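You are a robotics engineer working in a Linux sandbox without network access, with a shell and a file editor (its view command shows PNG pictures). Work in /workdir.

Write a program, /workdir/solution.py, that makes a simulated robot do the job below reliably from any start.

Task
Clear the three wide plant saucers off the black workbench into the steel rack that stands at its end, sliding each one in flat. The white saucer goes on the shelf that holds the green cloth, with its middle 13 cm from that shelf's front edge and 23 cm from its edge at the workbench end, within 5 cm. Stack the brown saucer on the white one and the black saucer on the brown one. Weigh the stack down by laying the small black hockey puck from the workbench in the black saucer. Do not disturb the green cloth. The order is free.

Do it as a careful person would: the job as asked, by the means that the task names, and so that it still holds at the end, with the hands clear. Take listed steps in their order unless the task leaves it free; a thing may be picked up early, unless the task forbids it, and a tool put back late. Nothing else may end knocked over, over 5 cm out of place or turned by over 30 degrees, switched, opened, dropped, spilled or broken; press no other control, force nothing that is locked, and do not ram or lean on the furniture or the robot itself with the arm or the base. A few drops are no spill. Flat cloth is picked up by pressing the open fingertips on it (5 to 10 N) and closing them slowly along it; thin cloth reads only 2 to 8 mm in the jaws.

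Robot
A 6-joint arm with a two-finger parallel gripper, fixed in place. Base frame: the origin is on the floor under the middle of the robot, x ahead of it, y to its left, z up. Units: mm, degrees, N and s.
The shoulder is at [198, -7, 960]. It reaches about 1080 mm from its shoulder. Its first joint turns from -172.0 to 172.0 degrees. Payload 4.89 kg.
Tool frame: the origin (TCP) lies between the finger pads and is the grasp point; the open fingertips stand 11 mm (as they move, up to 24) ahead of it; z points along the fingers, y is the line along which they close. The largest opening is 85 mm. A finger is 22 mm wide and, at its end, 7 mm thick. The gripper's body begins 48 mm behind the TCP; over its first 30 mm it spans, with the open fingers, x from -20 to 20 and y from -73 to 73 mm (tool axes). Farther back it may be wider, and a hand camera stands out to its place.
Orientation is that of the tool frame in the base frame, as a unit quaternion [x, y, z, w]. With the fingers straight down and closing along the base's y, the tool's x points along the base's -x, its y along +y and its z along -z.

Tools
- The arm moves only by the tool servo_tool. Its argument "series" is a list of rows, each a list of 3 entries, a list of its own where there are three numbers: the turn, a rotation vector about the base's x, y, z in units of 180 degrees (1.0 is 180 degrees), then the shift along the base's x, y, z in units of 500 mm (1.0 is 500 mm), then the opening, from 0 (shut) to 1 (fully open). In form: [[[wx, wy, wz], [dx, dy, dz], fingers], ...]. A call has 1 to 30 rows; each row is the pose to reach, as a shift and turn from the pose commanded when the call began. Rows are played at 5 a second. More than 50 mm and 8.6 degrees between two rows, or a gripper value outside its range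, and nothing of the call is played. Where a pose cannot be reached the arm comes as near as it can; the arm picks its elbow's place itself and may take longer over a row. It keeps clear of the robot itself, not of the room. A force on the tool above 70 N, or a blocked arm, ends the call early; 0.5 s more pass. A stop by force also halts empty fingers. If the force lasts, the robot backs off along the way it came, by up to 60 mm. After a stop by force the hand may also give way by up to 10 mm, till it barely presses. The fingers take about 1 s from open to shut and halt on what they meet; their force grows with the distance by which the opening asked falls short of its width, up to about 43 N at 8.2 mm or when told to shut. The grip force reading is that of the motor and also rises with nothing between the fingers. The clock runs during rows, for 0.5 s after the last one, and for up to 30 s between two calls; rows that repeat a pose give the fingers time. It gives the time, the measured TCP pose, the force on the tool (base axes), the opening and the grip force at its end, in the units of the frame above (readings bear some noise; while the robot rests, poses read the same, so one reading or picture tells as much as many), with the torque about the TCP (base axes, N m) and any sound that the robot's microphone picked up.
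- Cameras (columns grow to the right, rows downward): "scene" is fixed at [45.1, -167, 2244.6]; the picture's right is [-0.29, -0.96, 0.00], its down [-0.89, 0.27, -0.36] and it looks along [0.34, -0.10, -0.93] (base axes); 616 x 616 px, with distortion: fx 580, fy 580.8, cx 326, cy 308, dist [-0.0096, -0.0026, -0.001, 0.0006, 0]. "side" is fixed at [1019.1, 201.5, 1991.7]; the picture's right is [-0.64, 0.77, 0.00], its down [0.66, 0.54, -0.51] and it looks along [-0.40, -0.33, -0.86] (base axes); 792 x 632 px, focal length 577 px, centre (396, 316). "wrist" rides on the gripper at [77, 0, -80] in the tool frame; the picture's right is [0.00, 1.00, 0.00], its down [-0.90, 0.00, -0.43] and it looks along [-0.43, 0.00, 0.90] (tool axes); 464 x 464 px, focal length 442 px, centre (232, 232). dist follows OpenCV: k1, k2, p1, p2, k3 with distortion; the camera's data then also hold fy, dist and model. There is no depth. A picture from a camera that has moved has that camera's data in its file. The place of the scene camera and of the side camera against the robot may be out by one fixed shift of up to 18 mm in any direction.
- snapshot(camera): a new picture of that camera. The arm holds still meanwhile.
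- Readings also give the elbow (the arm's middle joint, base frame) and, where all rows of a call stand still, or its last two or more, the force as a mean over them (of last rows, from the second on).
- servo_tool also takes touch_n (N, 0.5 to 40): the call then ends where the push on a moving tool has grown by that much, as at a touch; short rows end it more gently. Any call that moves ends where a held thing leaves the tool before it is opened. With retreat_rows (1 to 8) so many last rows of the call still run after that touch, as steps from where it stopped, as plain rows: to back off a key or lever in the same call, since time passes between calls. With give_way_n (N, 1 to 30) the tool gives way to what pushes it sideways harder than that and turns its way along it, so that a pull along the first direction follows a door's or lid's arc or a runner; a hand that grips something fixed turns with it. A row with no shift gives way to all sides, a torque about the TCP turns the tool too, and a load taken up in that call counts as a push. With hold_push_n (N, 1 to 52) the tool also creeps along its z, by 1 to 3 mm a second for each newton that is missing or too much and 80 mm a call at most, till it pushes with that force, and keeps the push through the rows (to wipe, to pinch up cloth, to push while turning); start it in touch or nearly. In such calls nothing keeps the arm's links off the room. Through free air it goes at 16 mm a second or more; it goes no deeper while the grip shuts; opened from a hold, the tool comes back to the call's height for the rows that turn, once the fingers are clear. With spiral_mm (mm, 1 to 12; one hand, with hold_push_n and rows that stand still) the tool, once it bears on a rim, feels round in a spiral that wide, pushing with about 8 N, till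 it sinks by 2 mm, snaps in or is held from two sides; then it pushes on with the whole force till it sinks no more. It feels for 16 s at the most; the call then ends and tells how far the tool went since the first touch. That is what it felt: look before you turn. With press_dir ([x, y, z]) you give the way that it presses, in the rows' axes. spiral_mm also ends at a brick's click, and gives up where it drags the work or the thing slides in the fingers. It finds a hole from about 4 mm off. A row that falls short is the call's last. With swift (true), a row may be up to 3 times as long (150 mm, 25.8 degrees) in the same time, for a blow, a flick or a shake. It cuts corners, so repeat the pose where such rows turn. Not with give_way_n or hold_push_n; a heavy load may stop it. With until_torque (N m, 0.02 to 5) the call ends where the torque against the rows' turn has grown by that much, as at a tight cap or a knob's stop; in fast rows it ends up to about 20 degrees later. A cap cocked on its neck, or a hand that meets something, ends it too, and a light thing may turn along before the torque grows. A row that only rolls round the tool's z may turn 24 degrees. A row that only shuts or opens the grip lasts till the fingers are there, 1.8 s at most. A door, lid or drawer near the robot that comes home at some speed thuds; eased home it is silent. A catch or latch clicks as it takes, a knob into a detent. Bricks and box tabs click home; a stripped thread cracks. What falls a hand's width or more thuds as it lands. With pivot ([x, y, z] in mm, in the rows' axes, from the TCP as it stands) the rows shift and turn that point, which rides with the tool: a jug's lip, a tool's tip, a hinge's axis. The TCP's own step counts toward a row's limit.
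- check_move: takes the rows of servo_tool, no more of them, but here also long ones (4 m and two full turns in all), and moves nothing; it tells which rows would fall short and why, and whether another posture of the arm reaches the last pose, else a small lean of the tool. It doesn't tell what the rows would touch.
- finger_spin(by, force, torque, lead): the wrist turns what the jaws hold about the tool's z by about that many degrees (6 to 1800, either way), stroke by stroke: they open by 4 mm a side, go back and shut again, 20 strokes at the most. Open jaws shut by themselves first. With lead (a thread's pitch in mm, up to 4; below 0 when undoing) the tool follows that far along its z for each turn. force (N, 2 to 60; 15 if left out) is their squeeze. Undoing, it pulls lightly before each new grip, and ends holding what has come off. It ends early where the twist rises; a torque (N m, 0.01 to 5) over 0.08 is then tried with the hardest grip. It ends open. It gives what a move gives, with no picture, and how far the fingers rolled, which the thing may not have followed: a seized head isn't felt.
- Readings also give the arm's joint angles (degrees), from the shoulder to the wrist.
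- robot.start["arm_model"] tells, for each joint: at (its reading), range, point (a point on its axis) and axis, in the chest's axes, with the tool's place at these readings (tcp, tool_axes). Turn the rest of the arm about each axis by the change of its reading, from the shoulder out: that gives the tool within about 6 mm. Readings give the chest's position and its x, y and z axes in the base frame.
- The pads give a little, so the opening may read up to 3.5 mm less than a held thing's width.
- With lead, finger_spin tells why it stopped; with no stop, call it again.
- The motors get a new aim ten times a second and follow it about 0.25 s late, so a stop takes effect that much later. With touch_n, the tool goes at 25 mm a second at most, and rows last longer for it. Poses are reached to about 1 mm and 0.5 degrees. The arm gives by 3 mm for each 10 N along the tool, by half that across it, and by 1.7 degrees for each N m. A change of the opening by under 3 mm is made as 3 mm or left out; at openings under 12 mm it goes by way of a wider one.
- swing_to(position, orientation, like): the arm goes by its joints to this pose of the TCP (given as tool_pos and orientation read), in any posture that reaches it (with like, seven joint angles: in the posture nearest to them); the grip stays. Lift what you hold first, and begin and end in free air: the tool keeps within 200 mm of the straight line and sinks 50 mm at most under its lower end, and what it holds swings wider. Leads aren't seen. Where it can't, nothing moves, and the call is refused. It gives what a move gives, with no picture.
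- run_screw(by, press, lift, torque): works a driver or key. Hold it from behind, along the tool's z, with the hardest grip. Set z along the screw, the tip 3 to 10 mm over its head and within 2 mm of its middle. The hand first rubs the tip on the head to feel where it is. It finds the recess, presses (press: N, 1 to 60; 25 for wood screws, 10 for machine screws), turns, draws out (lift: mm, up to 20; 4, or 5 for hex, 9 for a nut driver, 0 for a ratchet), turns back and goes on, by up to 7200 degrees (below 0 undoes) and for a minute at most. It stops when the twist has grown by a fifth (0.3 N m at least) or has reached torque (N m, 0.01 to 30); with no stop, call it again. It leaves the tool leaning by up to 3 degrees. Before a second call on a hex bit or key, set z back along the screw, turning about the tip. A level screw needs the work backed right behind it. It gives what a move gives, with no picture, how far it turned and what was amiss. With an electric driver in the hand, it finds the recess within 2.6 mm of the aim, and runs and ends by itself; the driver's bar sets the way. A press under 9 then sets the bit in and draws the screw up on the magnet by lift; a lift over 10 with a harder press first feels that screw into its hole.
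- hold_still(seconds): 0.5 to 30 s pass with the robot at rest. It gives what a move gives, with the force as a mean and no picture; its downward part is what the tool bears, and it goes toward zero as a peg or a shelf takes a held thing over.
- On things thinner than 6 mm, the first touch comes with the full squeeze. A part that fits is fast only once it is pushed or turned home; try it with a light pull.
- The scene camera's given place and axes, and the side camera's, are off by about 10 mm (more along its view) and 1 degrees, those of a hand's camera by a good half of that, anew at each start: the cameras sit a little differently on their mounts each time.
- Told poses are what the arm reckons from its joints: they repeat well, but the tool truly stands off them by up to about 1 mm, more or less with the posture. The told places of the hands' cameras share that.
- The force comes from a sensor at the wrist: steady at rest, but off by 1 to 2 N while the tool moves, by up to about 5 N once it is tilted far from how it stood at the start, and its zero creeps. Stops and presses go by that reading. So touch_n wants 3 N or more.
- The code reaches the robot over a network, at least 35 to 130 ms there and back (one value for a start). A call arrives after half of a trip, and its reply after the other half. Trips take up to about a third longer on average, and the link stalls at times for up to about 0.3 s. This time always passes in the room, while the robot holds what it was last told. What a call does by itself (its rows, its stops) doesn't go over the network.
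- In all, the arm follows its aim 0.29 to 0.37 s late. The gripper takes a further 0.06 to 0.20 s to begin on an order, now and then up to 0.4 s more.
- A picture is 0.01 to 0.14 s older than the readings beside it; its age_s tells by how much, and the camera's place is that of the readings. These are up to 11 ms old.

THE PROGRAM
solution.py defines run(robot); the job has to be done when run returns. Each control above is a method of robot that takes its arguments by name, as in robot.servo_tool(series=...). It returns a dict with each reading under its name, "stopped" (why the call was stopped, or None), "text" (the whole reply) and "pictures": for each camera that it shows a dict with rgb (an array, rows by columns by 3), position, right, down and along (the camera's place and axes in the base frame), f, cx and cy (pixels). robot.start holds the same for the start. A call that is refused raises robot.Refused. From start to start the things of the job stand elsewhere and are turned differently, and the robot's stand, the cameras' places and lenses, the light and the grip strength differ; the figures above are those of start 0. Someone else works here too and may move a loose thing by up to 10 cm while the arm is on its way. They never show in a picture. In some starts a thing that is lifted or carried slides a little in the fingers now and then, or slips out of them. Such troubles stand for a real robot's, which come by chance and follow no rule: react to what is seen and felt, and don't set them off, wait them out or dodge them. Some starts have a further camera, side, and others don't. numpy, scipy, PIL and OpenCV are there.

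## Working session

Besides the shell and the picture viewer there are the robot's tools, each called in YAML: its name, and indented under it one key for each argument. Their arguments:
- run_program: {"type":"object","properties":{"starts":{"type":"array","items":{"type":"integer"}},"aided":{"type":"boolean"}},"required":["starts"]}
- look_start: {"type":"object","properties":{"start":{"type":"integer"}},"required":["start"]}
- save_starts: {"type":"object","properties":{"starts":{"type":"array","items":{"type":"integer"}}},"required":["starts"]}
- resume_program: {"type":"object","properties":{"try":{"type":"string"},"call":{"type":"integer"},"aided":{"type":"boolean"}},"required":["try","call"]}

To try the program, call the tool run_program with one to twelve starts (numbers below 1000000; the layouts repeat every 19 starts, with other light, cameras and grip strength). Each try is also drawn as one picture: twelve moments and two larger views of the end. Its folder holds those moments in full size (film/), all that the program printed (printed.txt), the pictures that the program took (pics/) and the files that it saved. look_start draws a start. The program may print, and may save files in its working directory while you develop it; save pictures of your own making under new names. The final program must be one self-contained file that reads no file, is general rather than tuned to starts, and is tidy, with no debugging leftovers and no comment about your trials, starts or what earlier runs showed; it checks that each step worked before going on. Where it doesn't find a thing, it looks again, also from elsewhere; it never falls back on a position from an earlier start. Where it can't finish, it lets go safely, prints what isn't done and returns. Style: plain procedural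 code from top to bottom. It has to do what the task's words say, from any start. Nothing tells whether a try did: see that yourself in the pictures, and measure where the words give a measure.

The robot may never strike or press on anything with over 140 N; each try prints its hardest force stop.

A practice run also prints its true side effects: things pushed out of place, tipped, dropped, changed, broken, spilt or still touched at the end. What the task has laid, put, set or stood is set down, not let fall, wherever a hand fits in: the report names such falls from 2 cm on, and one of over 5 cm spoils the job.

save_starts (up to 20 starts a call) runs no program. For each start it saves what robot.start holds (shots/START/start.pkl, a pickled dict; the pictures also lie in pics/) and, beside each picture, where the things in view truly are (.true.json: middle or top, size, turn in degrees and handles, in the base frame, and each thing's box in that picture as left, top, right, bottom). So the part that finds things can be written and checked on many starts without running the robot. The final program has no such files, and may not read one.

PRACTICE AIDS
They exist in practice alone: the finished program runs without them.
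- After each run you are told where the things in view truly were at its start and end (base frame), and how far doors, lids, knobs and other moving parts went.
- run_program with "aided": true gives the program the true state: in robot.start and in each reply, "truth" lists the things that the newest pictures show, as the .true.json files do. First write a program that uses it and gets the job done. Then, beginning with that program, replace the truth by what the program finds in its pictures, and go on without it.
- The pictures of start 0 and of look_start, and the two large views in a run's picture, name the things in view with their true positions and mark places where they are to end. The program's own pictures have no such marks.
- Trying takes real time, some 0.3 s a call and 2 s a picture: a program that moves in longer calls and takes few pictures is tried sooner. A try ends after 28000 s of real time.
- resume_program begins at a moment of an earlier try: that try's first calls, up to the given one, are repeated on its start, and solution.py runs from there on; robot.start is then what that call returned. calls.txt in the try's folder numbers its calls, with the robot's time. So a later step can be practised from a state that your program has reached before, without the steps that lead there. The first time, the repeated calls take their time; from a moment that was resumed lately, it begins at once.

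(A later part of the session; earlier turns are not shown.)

```bash
cd /workdir && cat build.sh && wc -l src/*.py && cat src/1_head.py src/2_arm.py
```

```text
#!/bin/bash
cd /workdir; cat src/1_head.py src/2_arm.py src/3_move.py src/${1:-4_see}.py src/5_job.py src/9_debug.py > solution.py; python3 -m py_compile solution.py
  110 src/1_head.py
  236 src/2_arm.py
  154 src/3_move.py
  390 src/4_see.py
   35 src/4_stub.py
   80 src/4a.py
  145 src/4b.py
  306 src/5_job.py
   58 src/9_debug.py
   27 src/x_exp.py
   29 src/x_exp2.py
 1570 total
"""Slide three plant saucers into the rack, stack them and lay the puck on top.

Units are mm, degrees and N. Work is laid out in the rack's frame: its origin
lies on the floor under the shelf's front corner at the workbench end, x runs
along the front edge away from the bench, y to the wall and z up.
"""
import itertools

import cv2
import numpy as np
from scipy.interpolate import interp1d
from scipy.optimize import least_squares
from scipy.sparse import csr_matrix
from scipy.sparse.csgraph import dijkstra
from scipy.spatial import cKDTree
from scipy.spatial.transform import Rotation

UP = np.array([0.0, 0.0, 1.0])

# The things of the job.
COLOURS = ("white", "brown", "black")
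GOAL = np.array([230.0, 130.0])
RIM, THICK = 140.0, 22.0
RIM_SEEN = 145.0
PUCK_RADIUS, PUCK_THICK = 36.5, 25.0

# The furniture, and the boxes (low corner, high corner) that the arm keeps out of.
BENCH_TOP, SHELF_TOP = 880.0, 980.0
BENCH_FRONT, BENCH_BACK = -135.0, 422.0
INSET = 9.0
KEEP_OUT = np.array([
    [[-1800, BENCH_FRONT, 0], [-60, 450, BENCH_TOP]],  # workbench
    [[-1800, -175, 0], [-890, 450, 1100]],             # charger, battery and leads
    [[-805, 222, 0], [-635, 335, 1000]],               # inflator
    [[-830, 160, 0], [-520, 370, 910]],                # its hose
    [[-236, 125, 0], [-62, 450, 957]],                 # glove dryer
    [[-108, 106, 0], [-82, 125, 935]],                 # its switch
    [[-655, 330, 1195], [-150, 450, 1570]],            # drawer cabinet
    [[-1800, 450, 0], [1500, 600, 2500]],              # wall
    [[-1800, -1500, 0], [1500, -1020, 2500]],          # the floor behind the robot
    [[0, 0, 0], [680, 450, SHELF_TOP]],                # rack, up to the shelf
    [[0, 0, 1310], [680, 450, 2500]],                  # rack, from the next shelf on
    [[0, 0, 0], [42, 42, 2500]],                       # its front post at the bench
    [[0, 378, 0], [42, 450, 2500]],                    # its rear post at the bench
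    [[638, 0, 0], [1500, 450, 2500]],                  # its far posts and the next rack
], float)

# How the room looks from afar: boxes, and the per cent of dark, light, red, wood and blue that each shows.
SURFACES = (
    ((-5000, -5000, -10), (5000, 5000, 0), (12, 85, 1, 2, 1)),  # floor
    ((-5000, 450, 0), (5000, 600, 2500), (31, 67, 1, 1, 1)),  # wall
    ((-1500, BENCH_FRONT, 840), (-60, 450, BENCH_TOP), (83, 6, 2, 8, 1)),  # workbench top
    ((-1500, BENCH_FRONT, 0), (-60, 450, 840), (15, 54, 2, 28, 1)),  # under it
    ((-880, -170, 880), (-20, 110, 890), (71, 27, 1, 2, 1)),  # its front, with the saucers
    ((-795, 232, 880), (-645, 325, 980), (23, 3, 1, 1, 72)),  # inflator
    ((-655, 330, 1195), (-150, 450, 1570), (15, 45, 39, 1, 1)),  # drawer cabinet
    ((0, 0, 0), (1500, 450, 1800), (29, 24, 2, 44, 1)),  # racks
    ((-1, -1, 0), (42, 42, 1801), (35, 46, 1, 18, 1)),  # front post
)

# The arm: where its first two axes cross, its joint ranges, its most compact
# posture (from the second joint on) and its stand as upright cylinders
# (x, y, radius, foot, top) in the base frame.
SHOULDER = np.array([60.0, 0.0, 960.0])
JOINT_LOW = np.array([-167.0, -92.0, 8.0, -63.0, -168.0, -172.0])
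JOINT_HIGH = np.array([167.0, 109.0, 162.0, 270.0, 168.0, 172.0])
TUCKED = (-38, 135, -38, -150, 0)
STAND = np.array([[5, -72, 205, 0, 790], [-112, -192, 50, 0, 1600], [-117, -163, 160, 1545, 1750]], float)

# The hand.
OPEN = 85.0
TIP = 23.0
PINCH, PINCH_OPENING = 42.0, 36.0
PUCK_DIP = 21.0
CARRY_CEILING = 1180.0
CAMERA_PLACE = np.array([77.0, 0.0, -80.0])
CAMERA_VIEW = np.array([-0.43, 0.0, 0.903])

# What is known at the moment: the arm's readings, the rack's frame and the things seen.
now = {}


def heading(degrees):
    return np.array([np.cos(np.radians(degrees)), np.sin(np.radians(degrees)), 0.0])


def bearing(vector):
    return np.degrees(np.arctan2(vector[1], vector[0]))


def at_height(place, height):
    return np.array([place[0], place[1], height], float)


def to_base(points):
    return np.asarray(points) @ now["axes"].T + now["origin"]


def to_rack(points):
    return (np.asarray(points) - now["origin"]) @ now["axes"]


def hand_axes(course, dip, roll):
    """Tool axes for fingers that point along `course`, dipped; roll 0 has the camera on top, 90 on the right."""
    dip, roll = np.radians([dip, roll])
    z = heading(course) * np.cos(dip) - UP * np.sin(dip)
    top = heading(course) * np.sin(dip) + UP * np.cos(dip)
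    x = top * np.cos(roll) + np.cross(z, top) * np.sin(roll)
    return np.column_stack([x, np.cross(z, x), z])


# ---------------------------------------------------------------- the arm's model

def arm_shape(joints):
    """For rows of joint angles: the TCP, the tool axes and the ends of the links, in the base frame."""
    a = np.radians(np.atleast_2d(joints)).T[:, :, None]
    ahead = np.cos(a[0]) * [1, 0, 0] + np.sin(a[0]) * [0, 1, 0]
    left = np.cross(UP, ahead)
    upper, fore, drop = (ahead * np.sin(t) + UP * np.cos(t)
                         for t in (a[1], a[1] + a[2], a[1] + a[2] - a[3] + np.pi / 2))
    ends = [SHOULDER + 138 * left]
    for link in (425 * upper, -131 * left, 392 * fore, 127 * left, 100 * drop):
        ends.append(ends[-1] + link)
    z = left * np.cos(a[4]) + np.cross(left, drop) * np.sin(a[4])
    x = -drop * np.cos(a[5]) - np.cross(z, drop) * np.sin(a[5])
    return ends[-1] + 242 * z, np.stack([x, np.cross(z, x), z], -1), ends


def joints_for(place, axes):
    """The joint angles for a tool pose in the rack's frame, wrist hanging; None if out of reach or near a singularity."""
    axes = now["axes"] @ axes
    z = axes[:, 2]
    wrist = to_base(place) - 242 * z - SHOULDER
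    radius = np.hypot(wrist[0], wrist[1])
    if radius < 155:
        return None
    first = np.radians(bearing(wrist)) - np.arcsin(134 / radius)
    ahead = heading(np.degrees(first))
    left = np.cross(UP, ahead)
    fifth = -np.arccos(np.clip(z @ left, -1, 1))
    if abs(np.sin(fifth)) < 0.2:
        return None
    drop = np.cross((z - left * np.cos(fifth)) / np.sin(fifth), left)
    out, high = (wrist - 100 * drop) @ ahead, (wrist - 100 * drop)[2]
    bend = (out ** 2 + high ** 2 - 425 ** 2 - 392 ** 2) / (2 * 425 * 392)
    if abs(bend) > 1:
        return None
    elbow = np.arccos(bend)
    second = np.arctan2(out, high) - np.arctan2(392 * np.sin(elbow), 425 + 392 * bend)
    fourth = second + elbow + np.pi / 2 - np.arctan2(drop @ ahead, drop[2])
    sixth = np.arctan2(-axes[:, 0] @ np.cross(z, drop), -axes[:, 0] @ drop)
    joints = (np.degrees([first, second, elbow, fourth, fifth, sixth]) + 180) % 360 - 180
    return joints if np.all((joints > JOINT_LOW) & (joints < JOINT_HIGH)) else None


def hand_balls(opening, fingers):
    """Balls (x, y, z, radius) in the tool frame that cover the hand and what it holds."""
    balls = [[0, 0, z, 44] for z in (-255, -220, -185, -150, -115)] + [[72, 0, -88, 26], [0, 0, -85, 36]]
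    balls += [[0, y, -63, 21] for y in (-52, -26, 26, 52)]
    for side in (-1, 1):
        balls.append([0, side * (27 + 0.3 * opening), -32, 18])
        if fingers:
            balls += [[0, side * (opening / 2 + 4), z, 11] for z in (-10, 14 - opening / 9)]
    if fingers and now["held"] == "puck":
        balls += [[0, 0, 5, 36]]
    elif fingers and now["held"]:
        for radius, count in ((RIM - 7, 40), (95, 16), (50, 8)):
            balls += [[radius * x, 0, RIM - 12 + radius * y, 12]
                      for x, y, _ in map(heading, np.arange(count) * 360 / count)]
    return np.array(balls, float)


def ball_chain(start, end, count, radius):
    share = np.linspace(0, 1, count)[None, :, None]
    return start[:, None] * (1 - share) + end[:, None] * share, np.full(count, float(radius))


def join_balls(*groups):
    return np.concatenate([g[0] for g in groups], 1).astype(np.float32), np.concatenate([g[1] for g in groups])


def gap_between(one, other):
    apart = one[0][:, :, None] - other[0][:, None]
    return (np.sqrt(np.einsum("nijk,nijk->nij", apart, apart)) - one[1][:, None] - other[1]).min((1, 2))


def gap_to_cylinders(points, radii, cylinders):
    gap = np.full(len(points), np.inf)
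    for x, y, radius, foot, top in cylinders:
        aside = np.maximum(np.hypot(points[..., 0] - x, points[..., 1] - y) - radius, 0)
        above = np.maximum(np.maximum(foot - points[..., 2], points[..., 2] - top), 0)
        gap = np.minimum(gap, (np.hypot(aside, above) - radii).min(1))
    return gap


def clearance(joints, opening=None, fingers=True, without=None):
    """For rows of joint angles: how far the arm, the hand and its load stay from the room and the robot."""
    tcp, axes, ends = arm_shape(joints)
    shoulder, elbow_out, elbow_in, wrist1, wrist2, wrist3 = ends
    opening = now["width"] if opening is None else opening
    balls = hand_balls(opening, fingers)
    hand = tcp[:, None] + balls[:, :3] @ axes.transpose(0, 2, 1), balls[:, 3]
    centre = np.broadcast_to(SHOULDER, tcp.shape)
    trunk = join_balls(ball_chain(centre - 140 * UP, centre + 15 * UP, 4, 62), ball_chain(centre, shoulder, 3, 62))
    upper = join_balls(ball_chain(shoulder, elbow_out, 8, 54), ball_chain(elbow_out, elbow_in, 3, 61))
    fore = ball_chain(elbow_in, wrist1, 9, 45)
    wrist = join_balls(ball_chain(wrist1 - 0.1 * (wrist2 - wrist1), wrist2, 4, 44), ball_chain(wrist2, wrist3, 3, 44))
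    # The robot halts at fixed distances from itself, so little more room than these is needed.
    gap = 4 + 3 * np.min([gap_between(wrist, join_balls(trunk, upper)) - 42,
                          gap_between(hand, join_balls(trunk, upper)) - 31,
                          gap_between((hand[0][:, 5:], hand[1][5:]), fore) - 17 - opening / 4], 0)
    points, radii = join_balls(upper, fore, wrist, hand)
    housings = ball_chain(wrist1 + (wrist2 - wrist1) / 6, elbow_out, 2, 92)
    gap = np.minimum(gap, gap_to_cylinders(*join_balls((points, radii), housings), STAND))
    # The wrist stays ahead of the first axis, out of the shoulder's singularity.
    gap = np.minimum(gap, np.cross(wrist3 - SHOULDER, shoulder - SHOULDER)[:, 2] / 138 - 30)
    for posture in now["dead_ends"]:
        gap = np.minimum(gap, 8 + 3 * np.abs(np.atleast_2d(joints) - posture).max(1))
    if now["held"]:
        gap = np.minimum(gap, CARRY_CEILING - tcp[:, 2])
    if now["held"] in COLOURS:
        # A saucer enters the rack flat.
        x, y, _ = to_rack(tcp + axes[:, :, 2] * (RIM - 12)).T
        gap = np.minimum(gap, np.max([-x, 30 - RIM - y, 80 - 1200 * np.abs(axes[:, 2, 2])], 0))
    points = to_rack(points).astype(np.float32)
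    for low, high in KEEP_OUT.astype(np.float32):
        outside = np.maximum(np.maximum(low - points, points - high), 0)
        gap = np.minimum(gap, (np.sqrt(np.einsum("nik,nik->ni", outside, outside)) - radii).min(1) - now["doubt"])
    lying = [(x, y, PUCK_RADIUS if name == "puck" else RIM, top - THICK, top)
             for name, (x, y, top) in now["things"].items() if name not in (now["held"], without)]
    return np.minimum(gap, gap_to_cylinders(points, radii, lying))


# ---------------------------------------------------------------- finding a way

def keep_level(joints, tipping=False):
    """Set the fourth and sixth joint so that a load stays flat; with `tipping`, a saucer keeps its forward tilt."""
    if now["held"]:
        dip, roll = (PUCK_DIP, 0) if now["held"] == "puck" else (0, 90)
        fifth, hanging = np.radians(joints[..., 4]), joints[..., 1] + joints[..., 2] - 90
        if dip or not tipping:
            lean = np.arcsin(np.clip(np.sin(np.radians(dip)) / np.minimum(np.sin(fifth), -0.01), -1, 1))
            joints[..., 3] = hanging + np.degrees(lean)
        lean = np.radians(joints[..., 3] - hanging)
        joints[..., 5] = roll + np.degrees(np.arctan2(np.sin(lean) * np.cos(fifth), np.cos(lean)))
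    return joints


def joint_steps(start, end, step=1.5):
    return keep_level(np.linspace(start, end, int(np.abs(end - start).max() / step) + 2), tipping=True)


def tightness(gaps):
    return 1 + np.exp((35 - gaps) / 9)


def leg_cost(start, end, floor):
    """The length of a straight joint move, weighted up where it is tight or singular; infinite below `floor`."""
    steps = joint_steps(start, end)
    gaps = clearance(steps)
    if gaps.min() < floor:
        return np.inf
    return np.linalg.norm(end - start) * np.mean(tightness(gaps) + (30 if now["held"] else 3) * ~regular(steps)) + 4


def regular(joints):
    """Which rows are in range and far enough from the wrist's singularity to stop at."""
    joints = np.atleast_2d(joints)
    bend = np.sin(np.radians(joints[:, 4]))
    bent = bend < -0.45 if now["held"] == "puck" else np.abs(bend) > 0.2
    return bent & np.all((joints > JOINT_LOW) & (joints < JOINT_HIGH), 1)


def roadmap_route(start, goal, floor, count, rng):
    """The cheapest route over a roadmap of random postures, whose legs are checked as they are needed."""
    spread = np.array([45, 50, 50, 35, 70, 10]) * (1 + count / 15000)
    low = np.maximum(np.minimum(start, goal) - spread, JOINT_LOW)
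    high = np.minimum(np.maximum(start, goal) + spread, JOINT_HIGH)
    nodes = keep_level(rng.uniform(low, high, (count * 8, 6)))
    height = arm_shape(nodes)[0][:, 2]
    useful = regular(nodes) & (height > BENCH_TOP) & (height < (CARRY_CEILING if now["held"] else 1600))
    nodes = np.vstack([start, goal, nodes[useful][:count]])
    if count > 1500:
        # Where the robot stands close to the rack, a saucer only gets round the post with the arm tucked in.
        tucked = np.array([[first, *TUCKED] for first in range(-90, 60, 6)], float)
        nodes = np.vstack([nodes, keep_level(tucked, tipping=True)])
    gaps = np.concatenate([clearance(part) for part in np.array_split(nodes, count // 250)])
    gaps[:2] = np.maximum(gaps[:2], 20)
    nodes, gaps = nodes[gaps > floor], gaps[gaps > floor]
    tree = cKDTree(nodes)
    near = tree.query(nodes, min(20, len(nodes)))[1]
    pairs = {(min(i, j), max(i, j)) for i, row in enumerate(near) for j in row[1:]}
    pairs |= {(min(i, j), max(i, j)) for i in (0, 1) for j in tree.query(nodes[i], min(120, len(nodes)))[1][1:]}
    index = {pair: k for k, pair in enumerate(sorted(pairs))}
    one, other = np.array(list(index)).T
    tight = tightness(gaps)
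    costs = np.linalg.norm(nodes[one] - nodes[other], axis=1) * (tight[one] + tight[other]) / 2 + 4
    checked = set()
    for _ in range(400):
        graph = csr_matrix((costs, (one, other)), shape=(len(nodes),) * 2)
        total, before = dijkstra(graph, directed=False, indices=1, return_predecessors=True)
        if not np.isfinite(total[0]):
            return None
        route = [0]
        while route[-1] != 1:
            route.append(before[route[-1]])
        fresh = {index[min(leg), max(leg)] for leg in zip(route, route[1:])} - checked
        if not fresh:
            return list(nodes[route])
        for k in fresh:
            costs[k] = leg_cost(nodes[one[k]], nodes[other[k]], floor)
        checked |= fresh
    return None


def ease_route(route, floor, rng):
    """Drop and shift the stops of a route while that makes it shorter or roomier."""
    costs = [leg_cost(a, b, floor) for a, b in zip(route, route[1:])]
    for turn in range(240):
        if len(route) < 3:
            break
        k = rng.integers(1, len(route) - 1)
        stops = [] if turn % 6 == 0 else [keep_level(route[k] + rng.normal(0, rng.choice([2, 6]), 6))]
        if stops and not regular(stops[0])[0]:
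            continue
        piece = [route[k - 1], *stops, route[k + 1]]
        new = [leg_cost(a, b, floor) for a, b in zip(piece, piece[1:])]
        if sum(new) < costs[k - 1] + costs[k]:
            route[k - 1:k + 2], costs[k - 1:k + 1] = piece, new
    return route


def find_route(start, goal, seed):
    """Joint angles to pass through, from start to goal; None if no clear way is found."""
    ends = clearance([start, goal]).min()
    steps = joint_steps(start, goal)
    if regular(steps).all() and clearance(steps).min() > np.clip(ends - 3, 5, 35):
        return [start, goal]
    rng = np.random.default_rng(seed)
    floor = min(12, ends - 3)
    for count in (1500, 5000, 15000):
        route = roadmap_route(start, goal, floor, count, rng)
        if route:
            return ease_route(route, floor, rng)
    return None
```

```bash
cd /workdir && cat src/3_move.py && cat src/9_debug.py
```

```text
# ---------------------------------------------------------------- moving

def note(reply):
    """Keep the readings of a reply; tell whether its call ran to the end."""
    now["joints"] = np.delete(np.array(reply["joint angles"], float), 2)
    now["tcp"] = np.array(reply["tool_pos"], float)
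    now["turn"] = Rotation.from_quat(reply["orientation"])
    now["width"] = reply["width"]
    now["twist"] = now["turn"].apply(UP) @ reply["moment"]
    if "out of reach" in reply["text"]:
        now["dead_ends"].append(now["joints"])
        trace("  #short", now["joints"], now["width"], reply["text"].split("out of reach")[1][:150].split("\n")[0])
    return not reply["stopped"]


def hand_place():
    return to_rack(now["tcp"])


def play(robot, shifts, turns, **options):
    """Play rows of shifts (mm) and turns (degrees) in the base frame; tell whether they ran without a stop."""
    rows = [[(turn / 180).tolist(), (shift / 500).tolist(), now["opening"] / OPEN] for shift, turn in zip(shifts, turns)]
    return note(robot.servo_tool(series=rows, **options))


def glide(robot, place, axes=None, opening=None, step=20.0, rest=0, **options):
    """Move the TCP along a straight line; tell whether it arrived without a stop."""
    if opening is not None:
        now["opening"] = opening
    shift = to_base(place) - now["tcp"]
    turn = np.zeros(3)
    if axes is not None:
        turn = (Rotation.from_matrix(now["axes"] @ axes) * now["turn"].inv()).as_rotvec(degrees=True)
    count = int(min(30 - rest, max(np.linalg.norm(shift) / step, np.linalg.norm(turn) / 6) + 1))
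    shares = np.minimum(np.arange(1, count + rest + 1) / count, 1)[:, None]
    return play(robot, shares * shift, shares * turn, **options) and np.linalg.norm(hand_place() - place) < 4


def set_jaws(robot, opening):
    if opening != now["opening"]:
        glide(robot, hand_place(), opening=opening, rest=5)


def holding():
    """Whether the jaws still stand on the thing that they took."""
    return now["width"] > (60 if now["held"] == "puck" else 7)


def swing(robot, joints):
    """Go by the joints, as is needed across a singularity; tell whether that ran without a stop."""
    tcp, axes, _ = arm_shape(joints)
    try:
        return note(robot.swing_to(position=tcp[0].tolist(), like=np.insert(joints, 2, 0).tolist(),
                                   orientation=Rotation.from_matrix(axes[0]).as_quat().tolist()))
    except robot.Refused as why:
        trace("refused", now["joints"], joints, str(why)[-60:])
        return False


def sweep(robot, steps):
    """Lead the tool through as many joint steps as fit in a call, slowly where it is tight.

    Gives the number of steps that were meant to be passed, and whether the call ran without a stop.
    """
    tcp, axes, _ = arm_shape(steps)
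    shifts, turns = tcp - now["tcp"], Rotation.from_matrix(axes) * now["turn"].inv()
    pace = np.clip(clearance(steps) * 1.2, 15, 30 if now["held"] else 45)
    rows = np.max([np.linalg.norm(np.diff(shifts, axis=0, prepend=0), axis=1) / pace,
                   np.abs(np.diff(steps, axis=0, prepend=now["joints"][None])).sum(1) / 16,
                   (turns * Rotation.concatenate([Rotation.identity(), turns[:-1]]).inv()).magnitude() / 0.11], 0).cumsum()
    count = np.searchsorted(rows, rows[-1] / np.ceil(rows[-1] / 24) + 1e-6)
    rows = np.append(0, rows[:max(count, 1)])
    speeds = np.minimum(np.arange(1, rows[-1] + 4), 3.0)
    speeds = np.minimum(speeds, speeds[::-1]).cumsum()
    poses = np.vstack([np.zeros(6), np.hstack([shifts, turns.as_rotvec(degrees=True)])])[:len(rows)]
    poses = interp1d(rows / rows[-1], poses, axis=0)(speeds / speeds[-1])
    return len(rows) - 1, play(robot, poses[:, :3], poses[:, 3:])


def follow(robot, route):
    """Go along a route; tell whether its end was reached, with the load if there is one."""
    for start, end in zip(route, route[1:]):
        steps = joint_steps(start, end, 1.0)[1:]
        while len(steps):
            smooth = regular(steps)
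            smooth[-1] = True
            if smooth[0]:
                count, ran = sweep(robot, steps[:len(steps) if smooth.all() else smooth.argmin()])
            else:
                count = min(smooth.argmax() + 3, len(steps))
                ran = swing(robot, steps[count - 1])
            if not ran or np.abs(now["joints"] - steps[count - 1]).max() > 8 or (now["held"] and not holding()):
                trace("off route", ran, steps[count - 1], now["joints"], now["width"])
                return False
            steps = steps[count:]
    return True


def travel(robot, place, axes):
    """Go through free air to a pose; tell whether it was reached, with the load if there is one."""
    goal = joints_for(place, axes)
    for seed in range(4):
        if goal is None or (now["held"] and not holding()):
            return False
        route = find_route(now["joints"], goal, seed)
        if route is None:
            trace("no route", now["joints"], goal)
            return False
        if follow(robot, route):
            return True
    return False


def best_of(options, opening, without=None):
    """Choose among (cost, poses, ...) for a piece of work, counting tightness as a cost; gives (poses, ...) or None.

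    The first pose is travelled to. At the others the fingers are at work, near the thing named by `without`.
    """
    best, least = None, np.inf
    for cost, poses, *rest in sorted(options, key=lambda option: option[0]):
        if cost + 8 > least:
            break
        joints = [joints_for(*pose) for pose in poses]
        if any(row is None for row in joints):
            continue
        gaps = clearance(joints, opening, False, without)
        gaps[0] = clearance(joints[0], opening)[0]
        if gaps.min() > 6 and cost + np.mean(600 / gaps) < least:
            best, least = (poses, *rest), cost + np.mean(600 / gaps)
    return best


def go_to_start(robot, choice, opening):
    """Set the jaws and travel to the first pose of a chosen piece of work; tell whether it was reached."""
    if choice is None:
        return False
    set_jaws(robot, opening)
    return travel(robot, *choice[0][0])


def look_at(robot, spot, course, slope, distance, roll=0):
    """A wrist picture of `spot`, taken as nearly as the arm allows along the given line of sight."""
    options = []
    for aside, lower, farther in itertools.product(range(-40, 41, 8), range(-24, 19, 6), (-100, -50, 0, 50, 100)):
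        axes = hand_axes(course + aside, slope - lower - 25 * np.cos(np.radians(roll)), roll)
        place = spot - axes @ (CAMERA_VIEW * (distance + farther) + CAMERA_PLACE)
        options.append((abs(aside) / 2 + abs(lower) + abs(farther) / 10, [(place, axes)]))
    choice = best_of(options, OPEN)
    if choice is None or not travel(robot, *choice[0][0]):
        return None
    set_jaws(robot, OPEN)
    return remounted(tidy_picture(robot.snapshot(camera="wrist"), "wrist"), now["mount"])


# ---- development only
import time as _time
np.set_printoptions(precision=1, suppress=True, linewidth=220)
TRUE = {"things": {}, "t": 0, "n": 0, "tilt": {}}
_LOG = []
def trace(*a):
    _LOG.append("%d %.0fs " % (TRUE["n"], TRUE["t"]) + " ".join(("%.1f" % x if isinstance(x, float) else str(x)) for x in a).replace("array", "").replace("np.float64", ""))
    open("log.txt", "w").write("\n".join(_LOG) + "\n")
def _truth(r, what):
    TRUE["t"] = r.get("time_s", TRUE["t"])
    if "truth" not in r: return
    if "axes" not in TRUE:
        sh = [x for x in r["truth"] if "shelf" in x["name"]][0]
        TRUE["axes"] = Rotation.from_euler("z", sh["yaw"], degrees=True).as_matrix()
        TRUE["origin"] = at_height(sh["top"], 0) + TRUE["axes"] @ [-340, -210, 0]
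    xs = [x for x in r["truth"] if x["name"] == "plant saucer"] + [x for x in r["truth"] if "puck" in x["name"]] + [x for x in r["truth"] if "glass cloth" in x["name"]]
    if len(xs) != 5: return
    for k, x in zip(COLOURS + ("puck", "cloth"), xs):
        p = (np.array(x["centre"], float) - TRUE["origin"]) @ TRUE["axes"] + UP * (12.5 if k == "puck" else 11)
        old = TRUE["things"].get(k) if k != "cloth" else TRUE.get("cloth")
        if k == now.get("held") and "tool_pos" in r:
            rel = (np.array(x["centre"], float) - r["tool_pos"]) @ Rotation.from_quat(r["orientation"]).as_matrix()
            if abs(x["tilt"] - TRUE["tilt"].get(k, 0)) > 6: trace("  #tilt", k, what, x["tilt"], "at", p, "rel", rel, "w", r["width"]); TRUE["tilt"][k] = x["tilt"]
            if TRUE.get("relk") == k and np.linalg.norm(rel - TRUE["rel"]) > 4: trace("  #in hand", k, what, TRUE["rel"], "->", rel, "at", p, "tilt", x["tilt"], "w", r["width"], r["stopped"])
            if TRUE.get("relk") != k or np.linalg.norm(rel - TRUE["rel"]) > 4: TRUE["rel"], TRUE["relk"] = rel, k
        elif old is not None and np.linalg.norm(p - old) > 4.5:
            trace("  #moved", k, what, old, "->", p, "tilt", x.get("tilt"), "hand", (np.array(r.get("tool_pos", now["tcp"])) - TRUE["origin"]) @ TRUE["axes"])
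        if k == "cloth": TRUE["cloth"] = p
        else: TRUE["things"][k] = p
    if not now.get("held"): TRUE["relk"] = None
DATA = []
def _true(p):
    return to_rack(np.asarray(p) @ TRUE["axes"].T + TRUE["origin"])
def frame_error():
    if "axes" not in TRUE: return ""
    return np.array([_true([x, y, 0])[:2] - [x, y] for x, y in ((230, 130), (-450, -135))]).ravel()
def thing_error(name, top):
    return top - _true(TRUE["things"][name]) if name in TRUE["things"] else ""
class _Spy:
    def __init__(s, robot): s.r = robot; s.start = robot.start; s.Refused = robot.Refused; _truth(robot.start, "start")
    def __getattr__(s, name):
        def call(**k):
            TRUE["n"] += 1
            r = getattr(s.r, name)(**k); _truth(r, name)
            if name == "snapshot":
                DATA.append(dict(pic=r["pictures"][k["camera"]], cam=k["camera"], tag=now.get("tag"), truth={a: b.copy() for a, b in TRUE["things"].items()}, axes=TRUE.get("axes", now["axes"]), origin=TRUE.get("origin", now["origin"]), own=(now["axes"], now["origin"]), mount=now["mount"], things=dict(now["things"]), tint=now["tint"]))
            if r.get("stopped") and "as much as was" not in r["stopped"]: trace("  #stopped", name, r["stopped"])
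            elif r.get("stopped") and k.get("touch_n", 0) > 5: trace("  #touch", k["touch_n"], to_rack(r["tool_pos"]), np.array(r["contact_force"]) @ now["axes"], np.array(r["joint angles"]))
            return r
        return call
_run = run
def run(robot):
    t = _time.process_time()
    try: _run(_Spy(robot))
    finally:
        import pickle; pickle.dump(DATA, open("data.pkl", "wb"))
        trace("END", {k: v.round().astype(int).tolist() for k, v in TRUE["things"].items()}, "cpu", _time.process_time() - t)
```

```bash
cd /workdir && cat src/5_job.py
```

```text
# ---------------------------------------------------------------- putting down

def lower(robot, on, axes):
    """Lower the held thing until it touches; gives how far above the pose `on` that is."""
    if glide(robot, on + UP * 12, axes, step=7, touch_n=8):
        glide(robot, on - UP * 7, axes, step=2, touch_n=4)
    trace("lowered", now["held"], hand_place() - on, now["width"])
    return hand_place()[2] - on[2]


def let_go(robot, top, away):
    """Release the held thing, which now lies at `top`, and leave it by the given poses."""
    name, now["held"] = now["held"], None
    now["things"][name] = top
    set_jaws(robot, OPEN if name == "puck" else 32)
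    for pose in away:
        glide(robot, *pose, step=10)


def put_back(robot):
    """Return the held thing to where it was taken; tell whether the hand is empty."""
    lifted, on, *away = now["taken"][::-1]
    if now["held"] and holding() and travel(robot, *lifted):
        lower(robot, *on)
        let_go(robot, now["things"][now["held"]], away)
    if not holding():
        now["held"] = None
    return not now["held"]


# ---------------------------------------------------------------- the saucers

def pinch_depth():
    """How far the fingertips reach over the rim: the saucer thickens inwards, up to its flat foot."""
    return PINCH if now["width"] > THICK - 1.2 else (now["width"] - 9.3) / 0.36


def deepest_seat(course, depth):
    """How far behind an edge a saucer's middle may lie for the lower finger to stay off that surface."""
    return (RIM - depth - 7) * heading(course)[1] - 11 * abs(heading(course)[0])


def side_room(name, place):
    """How far a saucer lying at `place` on the bench is from the things and furniture beside it."""
    gaps = [np.linalg.norm(np.maximum(np.maximum(low[:2] - place[:2], place[:2] - high[:2]), 0)) - RIM - 6
            for low, high in KEEP_OUT[2:] if low[2] < BENCH_TOP]
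    gaps += [np.linalg.norm(other[:2] - place[:2]) - RIM - (PUCK_RADIUS if key == "puck" else RIM - 4)
             for key, other in now["things"].items() if key != name and other[2] < SHELF_TOP]
    return min(gaps)


def pinch_poses(top, course, slant):
    """The poses for pinching a saucer's rim, coming in at a slant: above, before it, on it, lifted."""
    level, turned = hand_axes(course, 0, 90), hand_axes(course - slant / 4, 0, 90)
    along, across = (RIM - PINCH) * heading(slant)[:2]
    way = np.sqrt((RIM + 12 + abs(slant) / 5) ** 2 - across ** 2) - along
    tips = top - heading(course) * (RIM - PINCH) - UP * THICK / 2
    before, on = tips - heading(course + slant) * way - turned[:, 2] * TIP, tips - level[:, 2] * TIP
    return [(before + UP * 55, turned), (before, turned), (on, level), (on + UP * 45, level)]


def choose_pinch(name):
    """The poses for pinching a saucer on the bench, and where it has to lie for them."""
    top = now["things"][name]
    options = []
    for course, aside, out in itertools.product(range(42, 133, 3), (0, -20, 20, -50, 50, -100, 100), (0, 10, 20)):
        seat = top + [aside, 0, 0]
        seat[1] = min(top[1], BENCH_FRONT + deepest_seat(course, PINCH)) - out
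        moved = np.linalg.norm(seat - top)
        if moved < 3:
            seat, moved = top, 0
        elif side_room(name, seat) < 2 or seat[1] < BENCH_FRONT + 55 or seat[0] > -130:
            continue
        cost = moved / 3 + 15 * (moved > 0) + 8 * max(0, -side_room(name, seat)) + abs(course - 90) / 5
        options += [(cost + abs(slant) / 5, pinch_poses(seat, course, slant), seat)
                    for slant in (0, -55, 55) if 10 < course + slant < 170]
    return best_of(options, PINCH_OPENING, name)


def drag(robot, name, to):
    """Slide a saucer by pressing the shut fingertips on its top."""
    top = now["things"][name]
    shift = at_height(to - top, 0)
    options = []
    for course, dip in itertools.product(range(40, 131, 10), (20, 30, 40, 50)):
        axes = hand_axes(course, dip, 0)
        start = top + heading(bearing(shift)) * 20 - axes @ [-11, 0, TIP]
        options.append((abs(dip - 40) / 2 + abs(course - 80) / 10,
                        [(place, axes) for place in (start + UP * 40, start, start + shift, start + shift + UP * 25)]))
    choice = best_of(options, 0, name)
    trace("drag", name, top, to, bool(choice))
    if not go_to_start(robot, choice, 0):
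        return
    start, axes = choice[0][1]
    if glide(robot, start + UP * 8, axes, step=6, touch_n=8):
        glide(robot, start - UP * 6, axes, step=2, touch_n=5)
    trace("drag touch", hand_place() - start)
    if abs(hand_place()[2] - start[2]) < 4:
        glide(robot, hand_place(), axes, rest=3, hold_push_n=9, press_dir=[0, 0, -1])
        glide(robot, hand_place() + shift, axes, step=4, rest=1, hold_push_n=9, press_dir=[0, 0, -1])
    glide(robot, at_height(hand_place(), max(start[2] + 25, hand_place()[2] + 10)), axes)


def take_saucer(robot, name):
    """One try at getting a saucer off the bench; tell whether it is in the hand."""
    for _ in range(6):
        choice = find_saucer(robot, name) and choose_pinch(name)
        trace("pinch", name, now["things"].get(name), choice and (choice[1], bearing(choice[0][2][1][:, 2]), bearing(choice[0][1][1][:, 2])))
        if not choice:
            return False
        now["taken"], seat = choice
        if np.array_equal(seat, now["things"][name]):
            break
        drag(robot, name, seat - [0, 2, 0])
    else:
        return False
    above, before, on, lifted = now["taken"]
    if not go_to_start(robot, choice, PINCH_OPENING):
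        return False
    if glide(robot, *before, step=8, rest=1, touch_n=8):
        glide(robot, *on, step=4, rest=1, touch_n=6)
        unloaded = now["twist"]
        set_jaws(robot, 0)
        trace("pinched", hand_place() - on[0], now["width"])
        if pinch_depth() > 30:
            now["held"], now["taken"] = name, [above, before, (hand_place(), on[1]), (hand_place() + UP * 45, on[1])]
            glide(robot, *now["taken"][3], step=8, rest=1)
            trace("lifted", now["width"], (now["twist"] - unloaded) * 1000)
            # A saucer that is held off its middle twists the fingers.
            if pinch_depth() > 25 and abs(now["twist"] - unloaded) < 0.06:
                return True
            put_back(robot)
            return False
        set_jaws(robot, PINCH_OPENING)
        glide(robot, *before, step=10)
    glide(robot, *above)
    return False


def choose_landing(target, spare):
    """The poses for setting the held saucer down, short of `target` so that the lower finger is free, and its place."""
    depth = pinch_depth()
    options = []
    for course, skew in itertools.product(range(42, 91, 3), (0, 12, 24, 36)):
        way, axes = heading(course + skew), hand_axes(course, 0, 90)
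        if target[2] > SHELF_TOP + 1.5 * THICK:
            back = (depth + 8) / heading(skew)[0] + spare
        else:
            back = (target[1] - deepest_seat(course, depth)) / way[1] + spare
        seat = target - way * max(back, 0)
        on = seat - heading(course) * (RIM + TIP - depth) - UP * now["width"] / 2
        off = on - heading(course) * (depth + 10)
        poses = [(place, axes) for place in (on + UP * 40, on, off, off + UP * 50)]
        options.append((back / 5 + abs(course + skew - 75) / 5, poses, seat))
    return best_of(options, 30)


def set_saucer_down(robot, target):
    """Carry the held saucer flat into the rack and let go of it there."""
    spare = 0
    for _ in range(6):
        depth, choice = pinch_depth(), choose_landing(target, spare)
        trace("landing", now["held"], depth, choice and (choice[1], bearing(choice[0][0][1][:, 2])))
        if choice is None or not travel(robot, *choice[0][0]):
            return
        (over, on, *away), seat = choice
        if abs(pinch_depth() - depth) < 3:
            # An early touch may be the lower finger's, which then needs more room.
            if lower(robot, *on) < 4 or spare > 30:
                return let_go(robot, seat, away)
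            glide(robot, *over, step=10)
            spare += 20


def push(robot, name, to):
    """Slide a saucer in the rack by pushing the shut fingertips on its rim; tell whether they could get behind it."""
    top = now["things"][name]
    way = heading(bearing(to - top))
    options = []
    for course, dip, room in itertools.product(range(39, 121, 3), (0, 15, 30, 45, 60), (28, 16)):
        skew, axes = abs(course - bearing(way)), hand_axes(course, dip, 90)
        corner = 11 * np.clip(way @ axes[:, 0] * 12, -1, 1)
        tip = -way * (RIM + dip / 10) - UP * (9 if dip > 30 else 3) - axes @ [corner, 0, TIP]
        before, end = top + tip - way * room, to + tip - way * 1.5
        if skew < 40:
            options.append((skew / 2 + abs(dip - 15) / 5 - room / 2,
                            [(place, axes) for place in (before + UP * 45, before, end, end - way * 20 + UP * 45)]))
    choice = best_of(options, 0, name)
    trace("push", name, top, to, choice and choice[0][0][1][:, 2])
    if not go_to_start(robot, choice, 0):
        return False
    above, before, end, _ = choice[0]
    if glide(robot, *before, step=8, touch_n=6):
        glide(robot, *end, step=4, touch_n=12)
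        glide(robot, hand_place() - way * 20, step=10)
    glide(robot, at_height(hand_place(), above[0][2]))
    return True


def place_for(name):
    """Where the middle of a saucer's top belongs: at the goal, or over the saucer below."""
    level = COLOURS.index(name)
    return at_height(now["things"][COLOURS[level - 1]] if level else GOAL, SHELF_TOP + THICK * (level + 1))


def seat_saucer(robot, name, tolerance):
    """Slide the top saucer in the rack to its place; tell whether it is seen there."""
    for _ in range(6):
        if not find_in_rack(robot, name, place_for(name)):
            return False
        if np.linalg.norm(now["things"][name] - place_for(name)) < tolerance:
            return True
        if not push(robot, name, place_for(name)):
            drag(robot, name, place_for(name))
        tolerance += 2
    return False


def shelve_saucer(robot, name):
    """Bring a saucer from the bench to its place in the stack; tell whether it is seen there."""
    for _ in range(5):
        if take_saucer(robot, name):
            set_saucer_down(robot, place_for(name))
        if not put_back(robot):
            return False
        if (name not in now["things"] or now["things"][name][2] > SHELF_TOP) and seat_saucer(robot, name, 12):
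            return True
    return False


# ---------------------------------------------------------------- the puck

def puck_poses(foot, course):
    """The poses for gripping or releasing the puck that stands at `foot`: back from it, on it, lifted."""
    axes = hand_axes(course, PUCK_DIP, 0)
    on = foot + UP * (4 - (axes @ [-11, 0, 15])[2])
    return [(on - axes[:, 2] * 70 + UP * 15, axes), (on, axes), (on + UP * 40, axes)]


def take_puck(robot):
    """One try at getting the puck off the bench; tell whether it is in the hand."""
    if not find_puck(robot):
        return False
    foot = now["things"]["puck"] - UP * PUCK_THICK
    choice = best_of([(abs(course - 90) / 10, puck_poses(foot, course)) for course in range(20, 151, 5)], OPEN, "puck")
    if not go_to_start(robot, choice, OPEN):
        return False
    back, on, lifted = now["taken"] = choice[0]
    glide(robot, *on, step=5, touch_n=6)
    if np.linalg.norm(hand_place() - on[0]) < 5:
        set_jaws(robot, 0)
        trace("puck gripped", bearing(on[1][:, 2]), now["width"])
        if now["width"] > 63:
            now["held"] = "puck"
            glide(robot, *lifted, step=10)
            return holding()
        set_jaws(robot, OPEN)
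    glide(robot, *back, step=10)
    return False


def set_puck_down(robot, top):
    """Lay the held puck on the saucer whose middle is at `top`."""
    options = [(short + abs(course - 70) / 10, puck_poses(top - heading(course) * short, course)[::-1])
               for course, short in itertools.product(range(42, 100, 3), (0, 10, 20))]
    choice = best_of(options, OPEN, "black")
    if choice and travel(robot, *choice[0][0]):
        _, (on, axes), back = choice[0]
        if lower(robot, on, axes) > 3:
            # A puck that hangs askew in the fingers touches early; a light press sets it flat.
            glide(robot, on, axes, step=2, touch_n=10)
        let_go(robot, at_height(on, top[2] + PUCK_THICK), [back])


def weigh_down(robot):
    """Lay the puck in the black saucer; tell whether it is seen there, with the saucer still in its place."""
    for _ in range(5):
        if take_puck(robot):
            set_puck_down(robot, now["things"]["black"])
        if not put_back(robot):
            return False
        if "puck" not in now["things"] or now["things"]["puck"][2] > SHELF_TOP:
            if seat_saucer(robot, "black", 22) and find_puck_on(robot, now["things"]["black"]):
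                return True
    return False


# ---------------------------------------------------------------- the job

def run(robot):
    now.update(held=None, taken=[None, None], opening=OPEN, things={}, dead_ends=[], mount=np.zeros(6), tint=0.24, doubt=60)
    note(robot.start)
    to_do = [f"the {name} saucer" for name in COLOURS] + ["the puck"]
    if find_workplace(robot):
        for name in COLOURS:
            if not shelve_saucer(robot, name):
                break
            to_do.pop(0)
        else:
            if weigh_down(robot):
                to_do.pop(0)
    else:
        print("The rack was not found.")
    trace("RESULT", to_do)
    print("Not in place: " + ", ".join(to_do) + "." if to_do else "The saucers are stacked in the rack, with the puck on top.")
```

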